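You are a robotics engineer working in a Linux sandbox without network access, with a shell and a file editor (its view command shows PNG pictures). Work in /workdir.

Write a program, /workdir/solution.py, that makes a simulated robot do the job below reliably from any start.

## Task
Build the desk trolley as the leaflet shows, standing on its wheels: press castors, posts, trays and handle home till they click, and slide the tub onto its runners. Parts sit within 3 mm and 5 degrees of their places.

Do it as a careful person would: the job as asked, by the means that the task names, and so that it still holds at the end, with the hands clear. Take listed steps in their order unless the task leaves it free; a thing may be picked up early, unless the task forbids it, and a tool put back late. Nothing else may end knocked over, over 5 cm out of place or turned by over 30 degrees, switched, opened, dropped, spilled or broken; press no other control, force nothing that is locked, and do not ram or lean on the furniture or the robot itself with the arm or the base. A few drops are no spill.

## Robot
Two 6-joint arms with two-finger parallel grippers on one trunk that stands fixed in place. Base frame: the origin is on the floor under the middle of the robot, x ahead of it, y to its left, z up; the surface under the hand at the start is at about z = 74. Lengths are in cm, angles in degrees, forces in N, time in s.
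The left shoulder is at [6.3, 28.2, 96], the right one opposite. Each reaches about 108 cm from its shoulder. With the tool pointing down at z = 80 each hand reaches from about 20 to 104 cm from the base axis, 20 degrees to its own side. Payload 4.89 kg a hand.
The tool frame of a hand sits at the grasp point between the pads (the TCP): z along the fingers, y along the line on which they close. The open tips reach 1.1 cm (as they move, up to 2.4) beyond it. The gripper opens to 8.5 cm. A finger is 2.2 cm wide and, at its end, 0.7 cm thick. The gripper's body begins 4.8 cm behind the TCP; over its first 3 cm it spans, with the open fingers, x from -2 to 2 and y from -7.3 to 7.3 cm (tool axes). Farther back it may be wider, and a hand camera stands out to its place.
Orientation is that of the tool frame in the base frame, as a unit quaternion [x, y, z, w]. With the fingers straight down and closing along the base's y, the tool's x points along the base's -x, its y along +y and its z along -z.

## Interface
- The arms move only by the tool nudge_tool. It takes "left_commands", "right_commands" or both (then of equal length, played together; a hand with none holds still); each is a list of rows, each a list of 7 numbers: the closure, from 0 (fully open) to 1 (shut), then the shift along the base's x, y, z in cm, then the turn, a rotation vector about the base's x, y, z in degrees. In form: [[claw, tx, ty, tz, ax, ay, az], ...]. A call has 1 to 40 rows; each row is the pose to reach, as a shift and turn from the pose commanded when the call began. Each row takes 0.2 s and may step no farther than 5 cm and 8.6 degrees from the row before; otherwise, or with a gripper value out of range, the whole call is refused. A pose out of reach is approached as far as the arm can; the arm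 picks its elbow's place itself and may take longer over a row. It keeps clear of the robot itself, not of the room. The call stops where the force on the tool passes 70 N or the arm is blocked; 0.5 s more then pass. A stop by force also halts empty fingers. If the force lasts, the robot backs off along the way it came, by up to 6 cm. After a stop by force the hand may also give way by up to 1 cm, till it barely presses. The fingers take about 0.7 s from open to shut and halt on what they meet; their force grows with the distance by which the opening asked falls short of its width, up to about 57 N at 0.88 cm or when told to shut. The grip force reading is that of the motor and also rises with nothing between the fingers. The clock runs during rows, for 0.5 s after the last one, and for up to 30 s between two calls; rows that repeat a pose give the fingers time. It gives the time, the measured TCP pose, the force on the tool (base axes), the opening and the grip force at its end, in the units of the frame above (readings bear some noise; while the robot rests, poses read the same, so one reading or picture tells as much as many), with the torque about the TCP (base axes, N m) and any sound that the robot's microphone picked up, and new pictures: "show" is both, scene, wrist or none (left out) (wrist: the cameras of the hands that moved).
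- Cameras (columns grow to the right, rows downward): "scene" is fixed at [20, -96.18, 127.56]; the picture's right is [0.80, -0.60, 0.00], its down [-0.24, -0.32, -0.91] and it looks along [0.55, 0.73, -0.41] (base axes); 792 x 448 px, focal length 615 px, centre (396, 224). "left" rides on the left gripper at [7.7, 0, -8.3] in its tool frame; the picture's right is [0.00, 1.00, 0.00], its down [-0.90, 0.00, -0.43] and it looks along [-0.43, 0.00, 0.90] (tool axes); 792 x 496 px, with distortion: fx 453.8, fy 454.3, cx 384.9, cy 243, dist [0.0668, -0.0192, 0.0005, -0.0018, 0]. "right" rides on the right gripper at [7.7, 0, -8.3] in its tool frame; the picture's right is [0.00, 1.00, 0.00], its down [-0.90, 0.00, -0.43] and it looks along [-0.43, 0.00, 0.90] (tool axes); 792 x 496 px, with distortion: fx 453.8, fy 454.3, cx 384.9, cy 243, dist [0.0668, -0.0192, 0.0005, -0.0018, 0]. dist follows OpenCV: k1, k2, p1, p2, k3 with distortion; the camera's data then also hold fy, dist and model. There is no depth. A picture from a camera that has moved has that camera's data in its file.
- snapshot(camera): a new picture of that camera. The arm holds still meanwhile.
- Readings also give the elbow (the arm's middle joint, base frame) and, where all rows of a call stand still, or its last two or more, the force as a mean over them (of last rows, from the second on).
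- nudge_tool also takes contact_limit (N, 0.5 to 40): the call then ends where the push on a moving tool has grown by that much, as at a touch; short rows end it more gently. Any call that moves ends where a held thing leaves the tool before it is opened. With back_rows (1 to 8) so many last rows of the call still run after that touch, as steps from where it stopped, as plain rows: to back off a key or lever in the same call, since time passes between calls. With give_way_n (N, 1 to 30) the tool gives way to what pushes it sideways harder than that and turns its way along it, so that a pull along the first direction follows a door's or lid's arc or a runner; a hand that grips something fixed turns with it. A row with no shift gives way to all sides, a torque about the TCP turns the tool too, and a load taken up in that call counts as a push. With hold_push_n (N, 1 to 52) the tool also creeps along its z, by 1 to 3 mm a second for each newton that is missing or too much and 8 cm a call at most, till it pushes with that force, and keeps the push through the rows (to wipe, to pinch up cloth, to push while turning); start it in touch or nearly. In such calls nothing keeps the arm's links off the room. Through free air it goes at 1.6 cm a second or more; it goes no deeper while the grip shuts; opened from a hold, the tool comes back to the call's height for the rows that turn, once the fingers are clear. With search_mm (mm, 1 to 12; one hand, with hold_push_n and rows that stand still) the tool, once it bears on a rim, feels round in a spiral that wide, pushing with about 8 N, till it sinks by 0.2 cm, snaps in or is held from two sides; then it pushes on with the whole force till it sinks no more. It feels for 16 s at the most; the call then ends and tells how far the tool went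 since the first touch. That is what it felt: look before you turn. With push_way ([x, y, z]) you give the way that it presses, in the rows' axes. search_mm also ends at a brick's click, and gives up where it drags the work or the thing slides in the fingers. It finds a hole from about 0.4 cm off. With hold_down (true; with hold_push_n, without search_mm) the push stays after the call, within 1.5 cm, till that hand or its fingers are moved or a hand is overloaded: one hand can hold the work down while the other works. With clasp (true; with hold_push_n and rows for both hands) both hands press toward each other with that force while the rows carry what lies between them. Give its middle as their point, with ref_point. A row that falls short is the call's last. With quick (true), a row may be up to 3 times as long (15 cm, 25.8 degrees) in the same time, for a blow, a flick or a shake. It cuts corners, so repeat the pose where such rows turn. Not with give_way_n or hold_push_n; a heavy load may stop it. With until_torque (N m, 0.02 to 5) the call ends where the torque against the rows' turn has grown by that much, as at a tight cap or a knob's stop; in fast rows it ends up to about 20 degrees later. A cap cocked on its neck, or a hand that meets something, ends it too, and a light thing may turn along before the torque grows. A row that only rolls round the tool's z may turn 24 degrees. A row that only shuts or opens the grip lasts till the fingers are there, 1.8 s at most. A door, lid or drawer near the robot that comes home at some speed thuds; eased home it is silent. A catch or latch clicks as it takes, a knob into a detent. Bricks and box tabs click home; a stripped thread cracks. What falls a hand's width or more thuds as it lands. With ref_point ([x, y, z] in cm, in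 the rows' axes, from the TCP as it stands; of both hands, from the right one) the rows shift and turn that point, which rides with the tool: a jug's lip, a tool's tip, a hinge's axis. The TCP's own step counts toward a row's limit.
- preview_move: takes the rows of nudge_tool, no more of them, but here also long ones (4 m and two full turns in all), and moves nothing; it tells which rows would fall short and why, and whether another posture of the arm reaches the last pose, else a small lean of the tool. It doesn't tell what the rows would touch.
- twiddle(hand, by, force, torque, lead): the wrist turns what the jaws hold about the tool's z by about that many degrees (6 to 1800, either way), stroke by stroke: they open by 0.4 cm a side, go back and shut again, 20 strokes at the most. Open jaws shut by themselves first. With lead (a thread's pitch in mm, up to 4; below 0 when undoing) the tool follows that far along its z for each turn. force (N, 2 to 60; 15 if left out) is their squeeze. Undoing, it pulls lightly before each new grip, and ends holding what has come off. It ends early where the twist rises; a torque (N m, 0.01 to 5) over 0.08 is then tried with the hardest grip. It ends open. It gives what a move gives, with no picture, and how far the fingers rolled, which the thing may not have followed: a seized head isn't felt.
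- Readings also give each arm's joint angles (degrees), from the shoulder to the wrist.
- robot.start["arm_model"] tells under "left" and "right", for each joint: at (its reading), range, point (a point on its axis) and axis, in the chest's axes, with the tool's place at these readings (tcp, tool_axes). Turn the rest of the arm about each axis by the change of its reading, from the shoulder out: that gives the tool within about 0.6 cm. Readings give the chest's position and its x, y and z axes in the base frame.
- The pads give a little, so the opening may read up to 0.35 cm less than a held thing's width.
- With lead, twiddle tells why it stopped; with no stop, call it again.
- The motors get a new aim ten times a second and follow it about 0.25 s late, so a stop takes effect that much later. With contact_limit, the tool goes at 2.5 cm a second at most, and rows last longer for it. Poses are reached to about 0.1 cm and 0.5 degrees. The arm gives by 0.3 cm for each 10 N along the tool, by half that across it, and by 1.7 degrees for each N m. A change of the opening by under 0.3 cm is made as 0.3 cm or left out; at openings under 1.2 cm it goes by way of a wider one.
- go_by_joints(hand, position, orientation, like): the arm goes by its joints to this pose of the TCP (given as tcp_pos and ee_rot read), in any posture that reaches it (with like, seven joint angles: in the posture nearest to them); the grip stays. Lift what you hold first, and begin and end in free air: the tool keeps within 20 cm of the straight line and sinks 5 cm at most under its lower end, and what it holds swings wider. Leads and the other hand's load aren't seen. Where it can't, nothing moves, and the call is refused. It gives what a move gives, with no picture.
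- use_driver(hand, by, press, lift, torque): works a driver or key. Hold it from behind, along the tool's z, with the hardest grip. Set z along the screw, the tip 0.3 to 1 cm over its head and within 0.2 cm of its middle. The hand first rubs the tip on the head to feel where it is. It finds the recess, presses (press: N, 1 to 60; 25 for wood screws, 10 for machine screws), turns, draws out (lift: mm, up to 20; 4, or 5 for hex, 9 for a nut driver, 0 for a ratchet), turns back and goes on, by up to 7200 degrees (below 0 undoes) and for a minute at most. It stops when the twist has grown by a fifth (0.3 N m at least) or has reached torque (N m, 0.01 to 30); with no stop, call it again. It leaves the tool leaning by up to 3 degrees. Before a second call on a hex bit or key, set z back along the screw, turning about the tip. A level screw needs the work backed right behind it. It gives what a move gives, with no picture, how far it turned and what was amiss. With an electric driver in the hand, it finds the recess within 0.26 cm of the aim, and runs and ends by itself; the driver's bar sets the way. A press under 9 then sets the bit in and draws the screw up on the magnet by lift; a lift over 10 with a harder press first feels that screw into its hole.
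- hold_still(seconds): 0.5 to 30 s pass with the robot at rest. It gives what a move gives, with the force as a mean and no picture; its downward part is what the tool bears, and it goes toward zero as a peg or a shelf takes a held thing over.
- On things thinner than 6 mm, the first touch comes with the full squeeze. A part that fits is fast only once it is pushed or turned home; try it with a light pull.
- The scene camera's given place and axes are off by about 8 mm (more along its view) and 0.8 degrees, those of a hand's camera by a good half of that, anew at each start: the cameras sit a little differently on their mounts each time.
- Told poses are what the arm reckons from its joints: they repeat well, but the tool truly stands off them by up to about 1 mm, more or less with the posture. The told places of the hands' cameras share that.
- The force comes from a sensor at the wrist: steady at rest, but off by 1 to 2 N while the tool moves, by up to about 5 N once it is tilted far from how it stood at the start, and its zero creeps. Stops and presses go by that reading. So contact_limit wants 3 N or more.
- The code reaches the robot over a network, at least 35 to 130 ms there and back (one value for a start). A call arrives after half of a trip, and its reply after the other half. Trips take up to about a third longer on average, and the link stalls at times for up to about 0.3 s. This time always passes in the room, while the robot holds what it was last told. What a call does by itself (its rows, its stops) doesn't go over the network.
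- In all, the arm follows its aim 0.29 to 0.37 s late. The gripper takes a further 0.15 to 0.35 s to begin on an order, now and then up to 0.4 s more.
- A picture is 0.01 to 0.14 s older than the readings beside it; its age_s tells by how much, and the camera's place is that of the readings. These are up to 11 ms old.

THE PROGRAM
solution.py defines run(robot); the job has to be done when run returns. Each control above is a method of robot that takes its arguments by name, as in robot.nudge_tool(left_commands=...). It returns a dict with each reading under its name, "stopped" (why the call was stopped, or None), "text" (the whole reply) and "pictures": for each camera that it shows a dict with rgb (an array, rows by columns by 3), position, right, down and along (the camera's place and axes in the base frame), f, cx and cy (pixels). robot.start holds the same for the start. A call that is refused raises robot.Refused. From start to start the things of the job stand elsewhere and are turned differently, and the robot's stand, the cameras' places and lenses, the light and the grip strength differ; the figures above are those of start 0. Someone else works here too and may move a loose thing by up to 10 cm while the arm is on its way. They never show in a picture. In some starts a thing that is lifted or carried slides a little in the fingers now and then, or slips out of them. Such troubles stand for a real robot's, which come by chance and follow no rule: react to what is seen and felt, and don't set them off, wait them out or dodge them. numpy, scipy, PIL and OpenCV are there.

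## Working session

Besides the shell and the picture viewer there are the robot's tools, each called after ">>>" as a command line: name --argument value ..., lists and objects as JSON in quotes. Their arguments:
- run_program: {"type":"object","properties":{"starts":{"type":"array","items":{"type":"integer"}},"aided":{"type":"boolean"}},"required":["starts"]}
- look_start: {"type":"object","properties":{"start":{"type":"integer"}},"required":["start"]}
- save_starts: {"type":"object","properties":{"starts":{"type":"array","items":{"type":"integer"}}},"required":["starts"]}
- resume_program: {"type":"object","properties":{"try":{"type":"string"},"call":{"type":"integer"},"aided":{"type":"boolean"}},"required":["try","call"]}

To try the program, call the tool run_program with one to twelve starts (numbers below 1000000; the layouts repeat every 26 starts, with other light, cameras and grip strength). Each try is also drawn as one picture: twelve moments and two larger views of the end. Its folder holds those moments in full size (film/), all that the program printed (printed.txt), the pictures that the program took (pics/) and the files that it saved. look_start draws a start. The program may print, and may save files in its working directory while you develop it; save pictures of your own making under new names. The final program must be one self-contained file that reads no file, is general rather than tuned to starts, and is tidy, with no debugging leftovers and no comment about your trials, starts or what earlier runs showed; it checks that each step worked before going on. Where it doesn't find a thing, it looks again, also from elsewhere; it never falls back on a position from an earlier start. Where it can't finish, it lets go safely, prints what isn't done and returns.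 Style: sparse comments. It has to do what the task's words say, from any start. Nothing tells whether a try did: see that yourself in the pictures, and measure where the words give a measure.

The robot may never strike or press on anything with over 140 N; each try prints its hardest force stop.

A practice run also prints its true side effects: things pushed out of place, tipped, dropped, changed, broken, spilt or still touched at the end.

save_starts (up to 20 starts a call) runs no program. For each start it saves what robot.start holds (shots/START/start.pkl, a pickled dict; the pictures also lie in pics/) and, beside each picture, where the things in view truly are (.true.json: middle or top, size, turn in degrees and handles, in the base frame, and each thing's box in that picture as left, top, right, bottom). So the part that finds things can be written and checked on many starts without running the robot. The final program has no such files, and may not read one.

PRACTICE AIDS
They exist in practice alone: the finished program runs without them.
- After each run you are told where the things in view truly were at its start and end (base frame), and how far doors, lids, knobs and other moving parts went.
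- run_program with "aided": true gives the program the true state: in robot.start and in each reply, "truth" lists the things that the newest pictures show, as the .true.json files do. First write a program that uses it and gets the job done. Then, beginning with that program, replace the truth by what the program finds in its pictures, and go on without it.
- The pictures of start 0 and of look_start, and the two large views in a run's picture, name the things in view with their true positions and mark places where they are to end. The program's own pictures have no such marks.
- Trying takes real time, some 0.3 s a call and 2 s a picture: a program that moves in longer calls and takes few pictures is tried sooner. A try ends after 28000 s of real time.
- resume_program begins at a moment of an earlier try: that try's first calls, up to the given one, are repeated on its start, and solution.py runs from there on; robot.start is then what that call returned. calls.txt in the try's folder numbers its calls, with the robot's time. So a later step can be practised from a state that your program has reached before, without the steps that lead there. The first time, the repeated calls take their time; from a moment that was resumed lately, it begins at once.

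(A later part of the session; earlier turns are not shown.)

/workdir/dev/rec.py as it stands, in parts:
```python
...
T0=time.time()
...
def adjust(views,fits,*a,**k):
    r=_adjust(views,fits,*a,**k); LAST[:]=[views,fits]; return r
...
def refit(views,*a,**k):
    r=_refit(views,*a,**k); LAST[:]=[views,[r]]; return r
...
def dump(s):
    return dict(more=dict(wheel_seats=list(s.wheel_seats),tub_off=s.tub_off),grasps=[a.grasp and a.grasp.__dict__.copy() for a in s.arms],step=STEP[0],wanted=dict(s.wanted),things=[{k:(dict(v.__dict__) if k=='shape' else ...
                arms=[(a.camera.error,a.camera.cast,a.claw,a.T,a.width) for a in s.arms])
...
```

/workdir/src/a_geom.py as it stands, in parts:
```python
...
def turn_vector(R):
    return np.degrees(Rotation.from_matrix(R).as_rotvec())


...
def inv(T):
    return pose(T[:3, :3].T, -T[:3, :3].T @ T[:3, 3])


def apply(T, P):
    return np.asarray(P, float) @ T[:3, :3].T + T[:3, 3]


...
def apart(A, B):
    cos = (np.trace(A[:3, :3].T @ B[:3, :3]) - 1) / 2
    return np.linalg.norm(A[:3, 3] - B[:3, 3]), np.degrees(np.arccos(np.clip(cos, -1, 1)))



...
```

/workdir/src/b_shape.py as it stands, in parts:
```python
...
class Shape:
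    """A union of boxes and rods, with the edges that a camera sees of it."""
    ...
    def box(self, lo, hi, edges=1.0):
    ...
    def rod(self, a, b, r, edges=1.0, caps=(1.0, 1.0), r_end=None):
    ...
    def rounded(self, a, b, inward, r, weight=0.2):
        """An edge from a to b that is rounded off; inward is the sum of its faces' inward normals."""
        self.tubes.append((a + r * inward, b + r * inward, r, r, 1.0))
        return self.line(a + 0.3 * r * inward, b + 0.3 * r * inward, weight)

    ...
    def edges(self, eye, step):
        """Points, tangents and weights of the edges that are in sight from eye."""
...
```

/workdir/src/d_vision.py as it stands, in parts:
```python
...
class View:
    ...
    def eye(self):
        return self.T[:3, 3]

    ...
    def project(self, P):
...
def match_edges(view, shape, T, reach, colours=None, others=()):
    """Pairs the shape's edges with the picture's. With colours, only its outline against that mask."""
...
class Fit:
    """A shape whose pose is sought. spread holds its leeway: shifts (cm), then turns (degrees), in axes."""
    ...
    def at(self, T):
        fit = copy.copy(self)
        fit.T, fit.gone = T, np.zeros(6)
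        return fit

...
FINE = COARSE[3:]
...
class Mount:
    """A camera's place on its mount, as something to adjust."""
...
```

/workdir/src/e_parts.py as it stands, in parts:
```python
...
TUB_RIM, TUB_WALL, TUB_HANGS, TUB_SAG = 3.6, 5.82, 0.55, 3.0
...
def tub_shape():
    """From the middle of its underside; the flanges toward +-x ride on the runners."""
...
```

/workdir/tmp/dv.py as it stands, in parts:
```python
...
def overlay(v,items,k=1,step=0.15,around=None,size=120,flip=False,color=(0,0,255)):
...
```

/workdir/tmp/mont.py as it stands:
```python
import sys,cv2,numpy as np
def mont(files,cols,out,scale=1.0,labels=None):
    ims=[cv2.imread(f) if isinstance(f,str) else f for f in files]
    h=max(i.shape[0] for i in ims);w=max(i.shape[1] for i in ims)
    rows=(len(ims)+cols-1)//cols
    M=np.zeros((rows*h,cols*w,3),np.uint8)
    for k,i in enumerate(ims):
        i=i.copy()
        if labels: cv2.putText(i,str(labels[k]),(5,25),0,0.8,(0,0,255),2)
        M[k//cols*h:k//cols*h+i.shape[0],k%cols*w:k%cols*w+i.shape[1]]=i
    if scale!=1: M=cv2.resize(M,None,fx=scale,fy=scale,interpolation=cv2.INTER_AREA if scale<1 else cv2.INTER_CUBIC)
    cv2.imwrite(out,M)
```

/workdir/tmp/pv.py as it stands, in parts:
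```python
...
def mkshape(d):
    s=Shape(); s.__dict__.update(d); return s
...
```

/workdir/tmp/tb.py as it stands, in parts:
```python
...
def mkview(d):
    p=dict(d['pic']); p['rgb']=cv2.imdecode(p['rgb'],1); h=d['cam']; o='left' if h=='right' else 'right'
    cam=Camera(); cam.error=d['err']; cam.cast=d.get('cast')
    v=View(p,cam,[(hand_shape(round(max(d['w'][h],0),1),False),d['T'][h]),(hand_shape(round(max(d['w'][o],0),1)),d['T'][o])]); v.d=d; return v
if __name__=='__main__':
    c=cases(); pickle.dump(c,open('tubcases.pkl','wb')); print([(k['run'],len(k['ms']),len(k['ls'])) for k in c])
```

View /workdir/tmp/a.png

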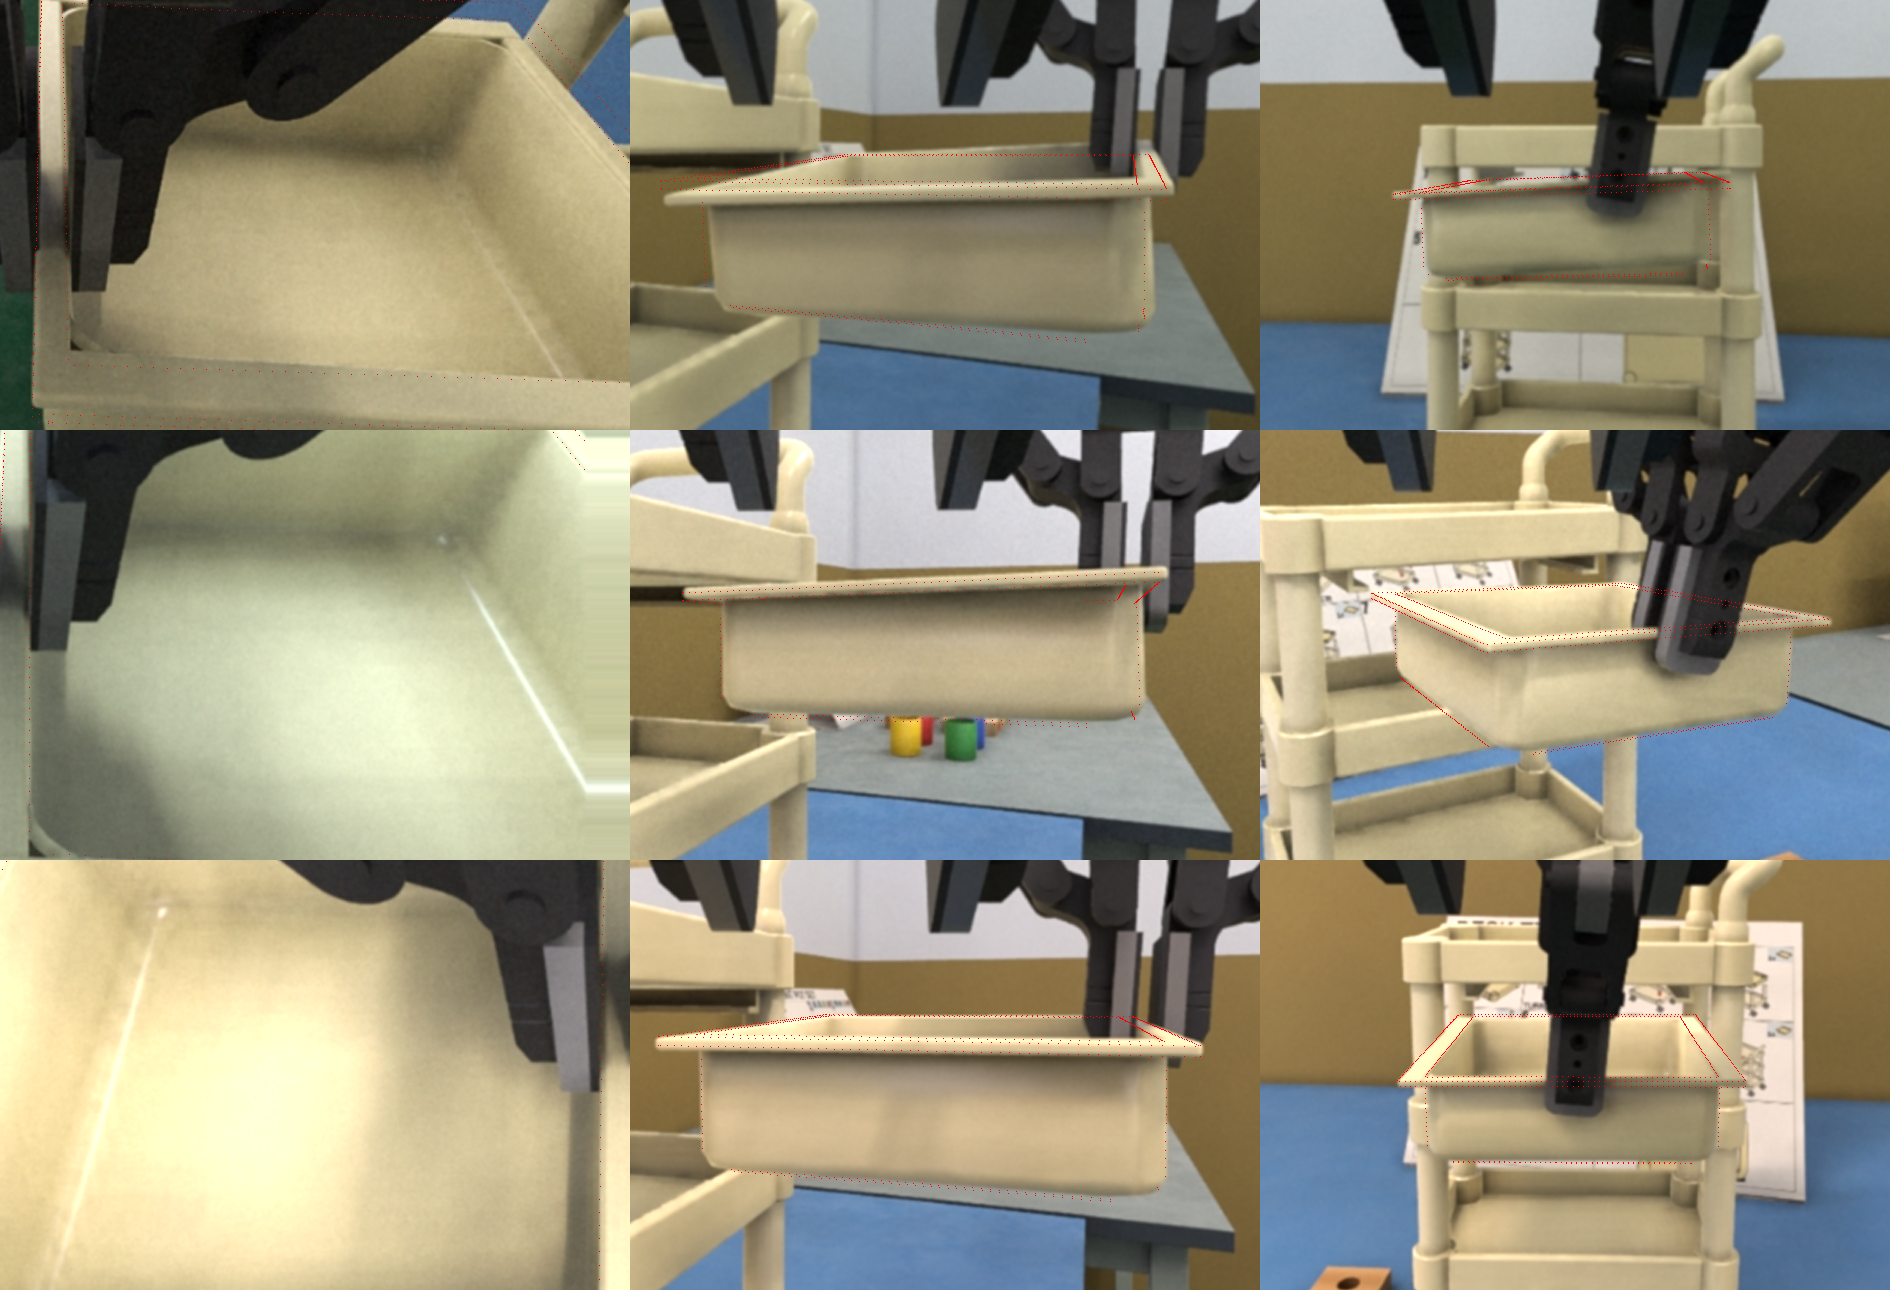

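```bash
cd /workdir; cat tmp/dv.py; cat runs/049_start119/*.json 2>/dev/null | head -5; ls runs/049_start119; python3 - <<E
import json
d=json.load(open('/workdir/shots/0/pics/000_scene.true.json')) if __import__('os').path.exists('/workdir/shots/0/pics/000_scene.true.json') else None
import glob
print(glob.glob('/workdir/shots/0/**/*.json',recursive=True))
if d: 
    for t in (d if isinstance(d,list) else d.get('things',[])):
        if 'tub' in str(t): print(t)
E
```

```text
import sys,pickle,glob,json,os
sys.path.insert(0,'/workdir/tmp')
from mont import mont
def load_src(names,g):
    for n in names:
        f=glob.glob(f'/workdir/src/{n}_*.py')[0]
        exec(compile(open(f).read(),f,'exec'),g)
import numpy as np, cv2
np.set_printoptions(precision=3,suppress=True,linewidth=160)
def overlay(v,items,k=1,step=0.15,around=None,size=120,flip=False,color=(0,0,255)):
    im=cv2.resize(np.clip(v.image[...,::-1]*1.15,0,255).astype(np.uint8),None,fx=k,fy=k,interpolation=cv2.INTER_CUBIC)
    for sh,T in items:
        Ti=np.linalg.inv(T)
        P,_,_=sh.edges(Ti[:3,:3]@v.eye+Ti[:3,3],step)
        for u in v.project(P@T[:3,:3].T+T[:3,3]):
            x,y=int(round((u[0]+.5)*k-.5)),int(round((u[1]+.5)*k-.5))
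            if 0<=x<im.shape[1] and 0<=y<im.shape[0]: im[y:y+1+(k>2),x:x+1+(k>2)]=color
    if around is not None:
        c=v.project(np.array([around],float))[0]*k
        im=cv2.getRectSubPix(im,(int(size*k),int(size*k)),(round(c[0])-.5,round(c[1])-.5))
    return im[::-1,::-1].copy() if flip else im
PAL=np.array([(0,128,0),(255,120,0),(150,255,255),(0,80,200),(0,0,0),(200,200,200)],np.uint8)
def fit_dims(G,make,p0,views,Ts,its=6,reach=2,fixed=(),others=()):
    """fit shape parameters by finite differences of edge positions"""
    p=dict(p0); keys=[k for k in p if k not in fixed]
    for it in range(its):
        JJ=[];rr=[];ww=[]
        sh=make(**p)
        alt=[make(**{**p,k:p[k]+0.01}) for k in keys]
        from scipy.spatial import cKDTree
        for v in views:
          for T in Ts:
            P,n,t,w,s=G['match_edges'](v,sh,T,reach,None,others)
            if len(P)==0: continue
            uv=v.project(G['apply'](T,P)); miss=t-(uv*n).sum(1)
            eye=G['apply'](G['inv'](T),v.eye); J=[]
            for a in alt:
                P2,al,_=a.edges(eye,0.03)
                d,i=cKDTree(P2).query(P)
                Q=P2[i]+al[i]*((P-P2[i])*al[i]).sum(1)[:,None]
                j=((v.project(G['apply'](T,Q))-uv)*n).sum(1)/0.01
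                J.append(np.where(d<0.04,j,0))
            JJ.append(np.array(J).T); rr.append(miss); ww.append(w*s/(1+(miss/(reach/2.5))**2)**2)
        J,r,w=np.vstack(JJ),np.concatenate(rr),np.concatenate(ww)
        x=np.linalg.solve(J.T@(J*w[:,None])+np.eye(len(keys))*300,J.T@(w*r))
        for k,d in zip(keys,x): p[k]+=d
    return p
calls.txt
film
film.png
log.txt
pics
pics.pkl
printed.txt
solution.py
states.pkl
['/workdir/shots/0/pics/000_left.json', '/workdir/shots/0/pics/000_scene.json', '/workdir/shots/0/pics/000_scene.true.json', '/workdir/shots/0/pics/000_right.true.json', '/workdir/shots/0/pics/000_left.true.json', '/workdir/shots/0/pics/000_right.json']
{'name': 'small hanging tub', 'centre': [68.2, -46.8, 75.8], 'size': [13.2, 12.4, 3.6], 'yaw': -91.0, 'tilt': 0, 'foot_top_z': [74.0, 77.6], 'box': [406, 316, 540, 410]}
```

```bash
cd /workdir/tmp; cat > tb3.py <<'E'
from tb import *
C=pickle.load(open('tubcases.pkl','rb')); ims=[]
for name,j,k in (('119',0,1),('113',0,1)):
    c=[c for c in C if c['run'][9:]==name][0]
    ds=c['ms'][j]; T=ds[0]['T'][ds[0]['cam']]@c['hold']
    vs=[mkview(d) for d in ds]
    f=refit(vs[1:],Fit(tub_shape(),T,[.3,.3,.3,3,3,3]))
    print(f.score,apart(f.T,T))
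    v=vs[k]
    P=apply(f.T,[(x,y,2) for x in (-6,6) for y in (-6,6)]); P=P[np.argsort(np.linalg.norm(P-v.eye,axis=1))][:2]
    for p in P: ims.append(overlay(v,[(tub_shape(),f.T)],5,0.15,p,150,flip=True))
mont(ims,2,'a.png',1)
E
python3 tb3.py
```

```text
0.6884979193605338 (np.float64(0.058939556999753624), np.float64(1.2824678121270543))
0.7040957168352147 (np.float64(0.14361951148257615), np.float64(1.0237866922148613))
```

View /workdir/tmp/a.png

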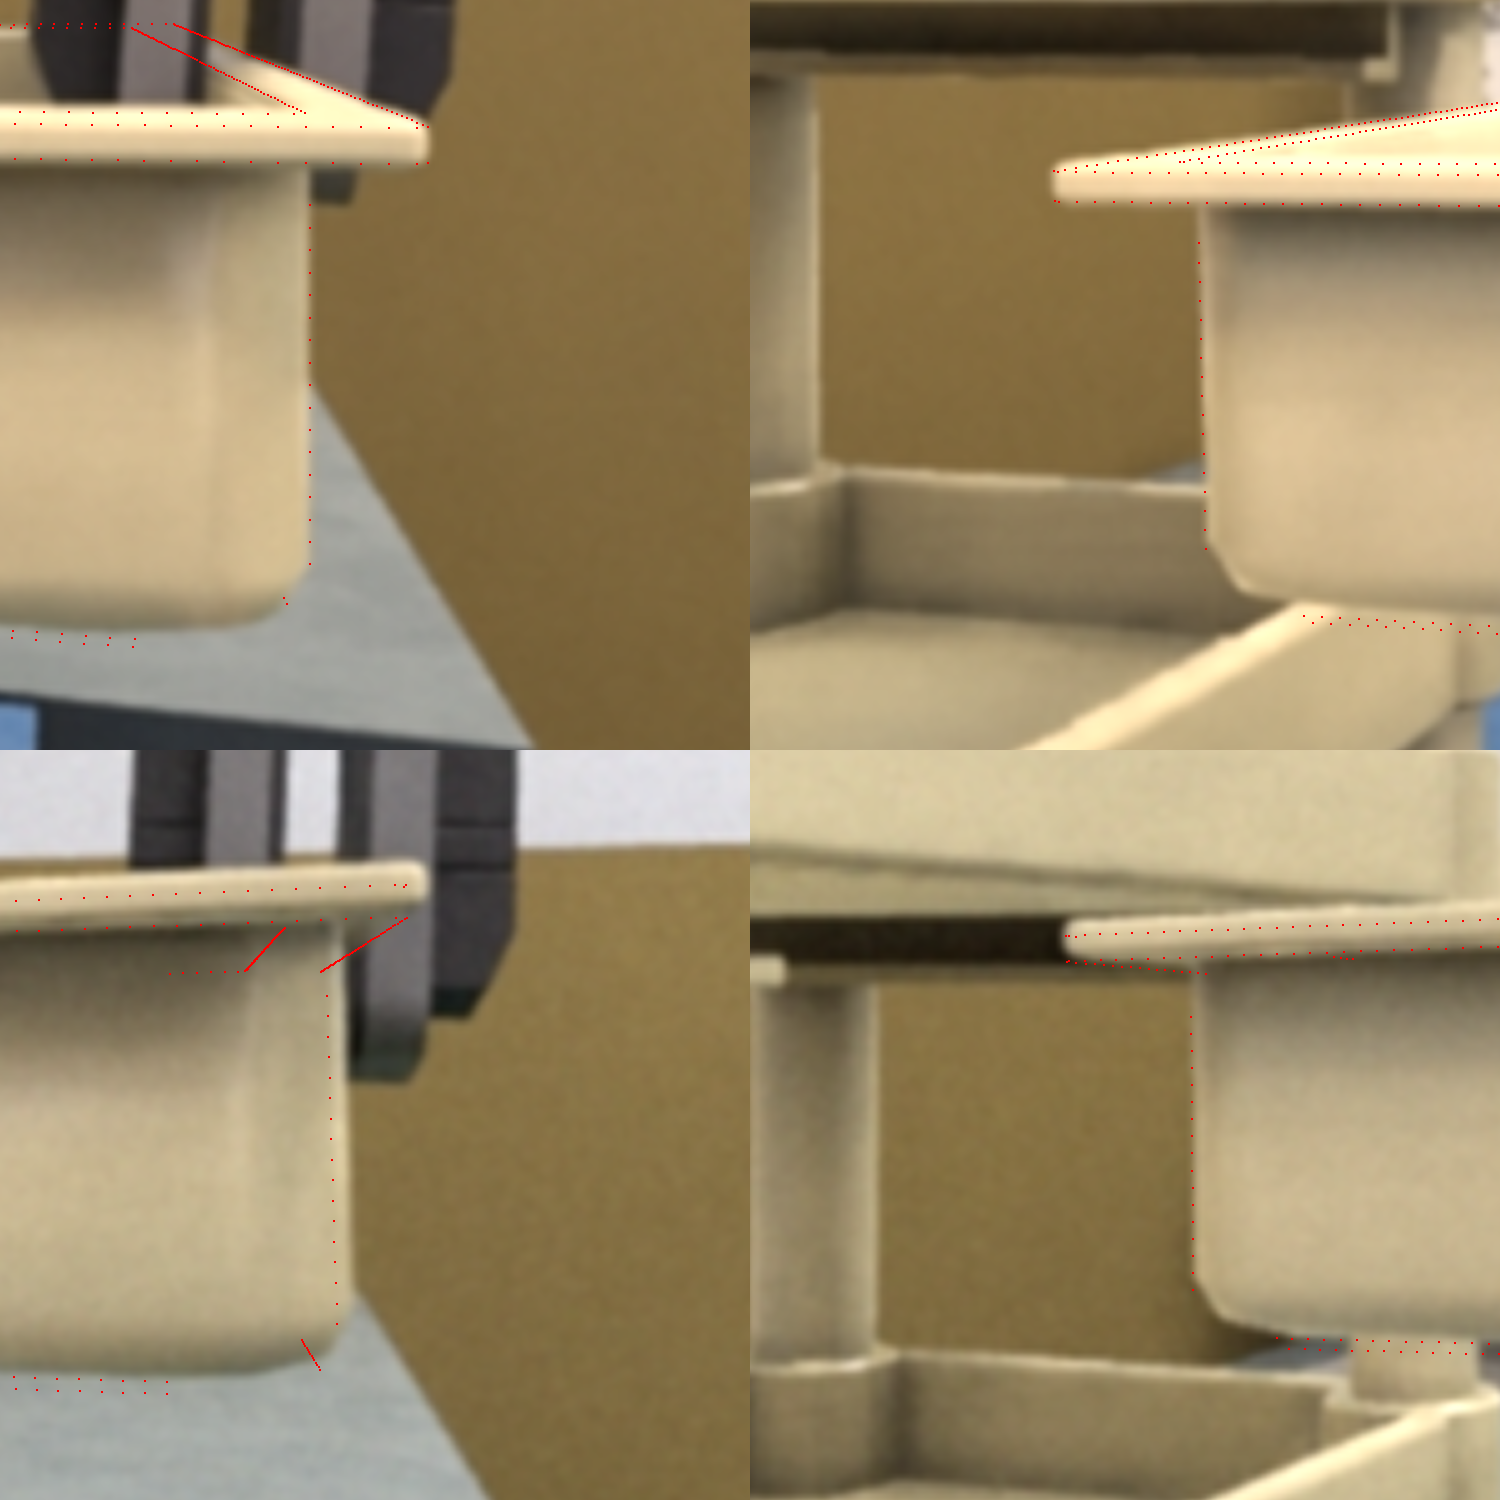

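```bash
cd /workdir/tmp; cat > tb4.py <<'E'
from tb import *
from scipy.spatial import cKDTree
C=pickle.load(open('tubcases.pkl','rb'))
def make(fx=6.6,fy=6.2,t=0.24,ix=5.69,iy=5.65,bx=5.9,by=5.84,rc=1.1,rb=0.5,zb=0.0):
    s,under=Shape().box((rb-bx,rb-by,zb+0.03),(bx-rb,by-rb,0.5),0),TUB_RIM-t
    r=0.09
    for k in (-1,1):
        for out,along,edge,inner,body,le,li,lb in ((k*X,Y,fx,ix,bx,fy,iy,by),(k*Y,X,fy,iy,by,fx,ix,bx)):
            s.box((edge-0.03)*out-(le-0.03)*along+(under+0.02)*Z,(inner+0.02)*out+(le-0.03)*along+(TUB_RIM-0.02)*Z,0)
            s.box((body-0.02)*out-(lb-rc)*along+(zb+rb)*Z,(inner+0.02)*out+(lb-rc)*along+under*Z,0)
            s.box((body-0.3*rb-0.02)*out-(lb-rc)*along+(zb+0.3*rb+0.02)*Z,(body-2*rb)*out+(lb-rc)*along+(zb+2*rb)*Z,0)
            for p,inward,l in ((edge*out+TUB_RIM*Z,-Z-out,le-0.1),(edge*out+under*Z,Z-out,le-0.1),(inner*out+TUB_RIM*Z,out-Z,li-0.1)):
                s.rounded(p-l*along,p+l*along,inward,r,0.1)
            c=(body-rb)*out+(zb+rb)*Z
            s.rod(c-(lb-rc)*along,c+(lb-rc)*along,rb,caps=(0,0))
        for j in (-1,1):
            c=np.array([k*(bx-rc),j*(by-rc),0])
            s.rod(c+(zb+rb)*Z,c+(under-0.1)*Z,rc,2,caps=(0,0))
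    return s
def fitall(sh,cases,first=None):
    out=[]
    for n,(vs,T,others) in enumerate(cases):
        f=Fit(sh,T,[.3,.3,.3,3,3,3],pivot=(0,0,2))
        f=refit(vs,f,others) if first else adjust(vs,[f],FINE,others=others)
        for v in vs[1:]: v.camera=copy.copy(v.camera); v.camera.error=v.d['err']
        f=adjust(vs,[f.at(f.T)],FINE,[Mount(v.camera,(.2,.2,.2),.2) for v in vs[1:]],others)
        out.append((vs,f.T,others)); print('%.2f'%f.score,end=' ')
    print(); return out
def dims(p,cases,reach=2):
    keys=list(p); sh=make(**p); alt=[make(**{**p,k:p[k]+0.01}) for k in keys]; JJ=[];rr=[];ww=[]
    for vs,T,others in cases:
        for v in vs:
            P,n,t,w,s=match_edges(v,sh,T,reach,None,others)
            if not len(P): continue
            uv=v.project(apply(T,P)); miss=t-(uv*n).sum(1); eye=apply(inv(T),v.eye); J=[]
            for a in alt:
                P2,al,_=a.edges(eye,0.04); d,i=cKDTree(P2).query(P); Q=P2[i]+al[i]*((P-P2[i])*al[i]).sum(1)[:,None]
                J.append(np.where(d<0.04,((v.project(apply(T,Q))-uv)*n).sum(1)/0.01,0))
            JJ.append(np.array(J).T); rr.append(miss); ww.append(w*s/(1+(miss/(reach/2.5))**2)**2)
    J,r,w=np.vstack(JJ),np.concatenate(rr),np.concatenate(ww)
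    x=np.linalg.solve(J.T@(J*w[:,None])+np.eye(len(keys))*3000,J.T@(w*r))
    return {k:round(p[k]+d,3) for k,d in zip(keys,x)}
if __name__=='__main__':
    cases=[]
    for c in C:
        ds=c['ms'][0]; T=ds[0]['T'][ds[0]['cam']]@c['hold']
        tr=[Tt for n,Tt in ds[0]['things'] if n=='base'][0]
        cases.append(([mkview(d) for d in ds],T,[(mkshape(c['shape']),tr)]))
    p=dict(fx=6.6,fy=6.2,t=0.24,ix=5.69,iy=5.65,bx=5.9,by=5.84,rc=1.1,rb=0.5,zb=0.0)
    for it in range(6):
        cases=fitall(make(**p),cases,it in(0,2))
        for _ in range(2): p=dims(p,cases,3 if it<2 else 2)
        print(p)
    pickle.dump((p,[T for _,T,_ in cases]),open('tubfit.pkl','wb'))
E
time python3 tb4.py | sed 's/np.float64//g'; cat /tmp/d3.out
```

```text
0.58 0.59 0.62 0.54 0.59 0.62 0.61 0.57 0.64 0.58 0.57 0.66 0.61 0.55 
{'fx': (6.603), 'fy': (6.202), 't': (0.232), 'ix': (5.691), 'iy': (5.646), 'bx': (5.897), 'by': (5.841), 'rc': (1.096), 'rb': (0.519), 'zb': (-0.005)}
0.59 0.60 0.62 0.55 0.57 0.63 0.61 0.57 0.64 0.58 0.58 0.61 0.62 0.59 
{'fx': (6.605), 'fy': (6.206), 't': (0.224), 'ix': (5.693), 'iy': (5.639), 'bx': (5.895), 'by': (5.841), 'rc': (1.093), 'rb': (0.538), 'zb': (-0.009)}
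0.60 0.61 0.58 0.54 0.57 0.63 0.63 0.57 0.63 0.58 0.60 0.61 0.64 0.61 
{'fx': (6.605), 'fy': (6.208), 't': (0.224), 'ix': (5.695), 'iy': (5.632), 'bx': (5.897), 'by': (5.842), 'rc': (1.093), 'rb': (0.567), 'zb': (-0.013)}
0.61 0.62 0.61 0.55 0.58 0.63 0.62 0.59 0.63 0.59 0.61 0.58 0.64 0.60 
{'fx': (6.606), 'fy': (6.21), 't': (0.222), 'ix': (5.697), 'iy': (5.622), 'bx': (5.893), 'by': (5.842), 'rc': (1.091), 'rb': (0.568), 'zb': (-0.015)}
0.61 0.63 0.60 0.55 0.59 0.64 0.62 0.60 0.62 0.61 0.62 0.62 0.64 0.62 
{'fx': (6.607), 'fy': (6.213), 't': (0.222), 'ix': (5.699), 'iy': (5.615), 'bx': (5.889), 'by': (5.842), 'rc': (1.087), 'rb': (0.564), 'zb': (-0.013)}
0.61 0.63 0.63 0.56 0.59 0.64 0.62 0.60 0.62 0.62 0.62 0.63 0.64 0.60 
{'fx': (6.607), 'fy': (6.215), 't': (0.222), 'ix': (5.7), 'iy': (5.612), 'bx': (5.886), 'by': (5.841), 'rc': (1.084), 'rb': (0.561), 'zb': (-0.011)}
Traceback (most recent call last):
  File "/workdir/tmp/d3.py", line 32, in <module>
    mp.Pool(2).map(go,sys.argv[1:] or sorted([f[:-4] for f in os.listdir('states')],key=int),1)
                                                              ~~~~~~~~~~^^^^^^^^^^
FileNotFoundError: [Errno 2] No such file or directory: 'states'
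real	1m22.991s
user	1m22.485s
sys	0m0.645s
```

```bash
cd /workdir/tmp; (OMP_NUM_THREADS=1 QUICK=1 timeout 1500 python3 d3.py > /tmp/d3.out 2>&1 &) ; cat > tb5.py <<'E'
from tb4 import *
p,Ts=pickle.load(open('tubfit.pkl','rb')); ims=[]
for c,T in zip(C,Ts):
    ds=c['ms'][0]; T0=ds[0]['T'][ds[0]['cam']]@c['hold']; D=inv(T0)@T
    print(c['run'],apply(D,(0,0,3.6))-(0,0,3.6),turn_vector(D[:3,:3]))
    if c['run'][9:] in sys.argv[1:]:
        for d in ds:
            v=mkview(d); ims.append(overlay(v,[(make(**p),T)],1.5,0.2,apply(T,2*Z),420,flip=True)[100:-100])
mont(ims,3,'a.png',1)
E
python3 tb5.py 105 113 119
```

```text
047_start21 [-0.082 -0.073  0.131] [-0.744  1.412  0.257]
047_start25 [-0.007 -0.047 -0.025] [-1.795 -1.067  0.288]
047_start5 [-0.328  0.01   0.227] [ 0.133 -0.384  0.188]
047_start8 [ 0.033 -0.013 -0.084] [-0.885 -0.675 -0.461]
049_start105 [-0.067 -0.017 -0.066] [-2.538 -1.873  0.047]
049_start107 [-0.014  0.001  0.104] [-0.149 -0.814 -0.135]
049_start108 [ 0.331 -0.048  0.144] [-0.227 -0.749  0.062]
049_start110 [-0.067  0.067  0.107] [-0.451  0.336  0.036]
049_start111 [-0.016 -0.006  0.055] [ 0.268 -0.124  0.135]
049_start113 [0.045 0.082 0.158] [-0.259  0.109  0.547]
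049_start114 [-0.168  0.059  0.127] [0.017 0.476 0.196]
049_start118 [-0.055  0.024  0.162] [-0.239 -0.961 -0.278]
049_start119 [-0.022 -0.049  0.177] [-0.928  0.159  0.194]
049_start123 [ 0.023 -0.001  0.099] [ 0.456 -0.137 -0.117]
```

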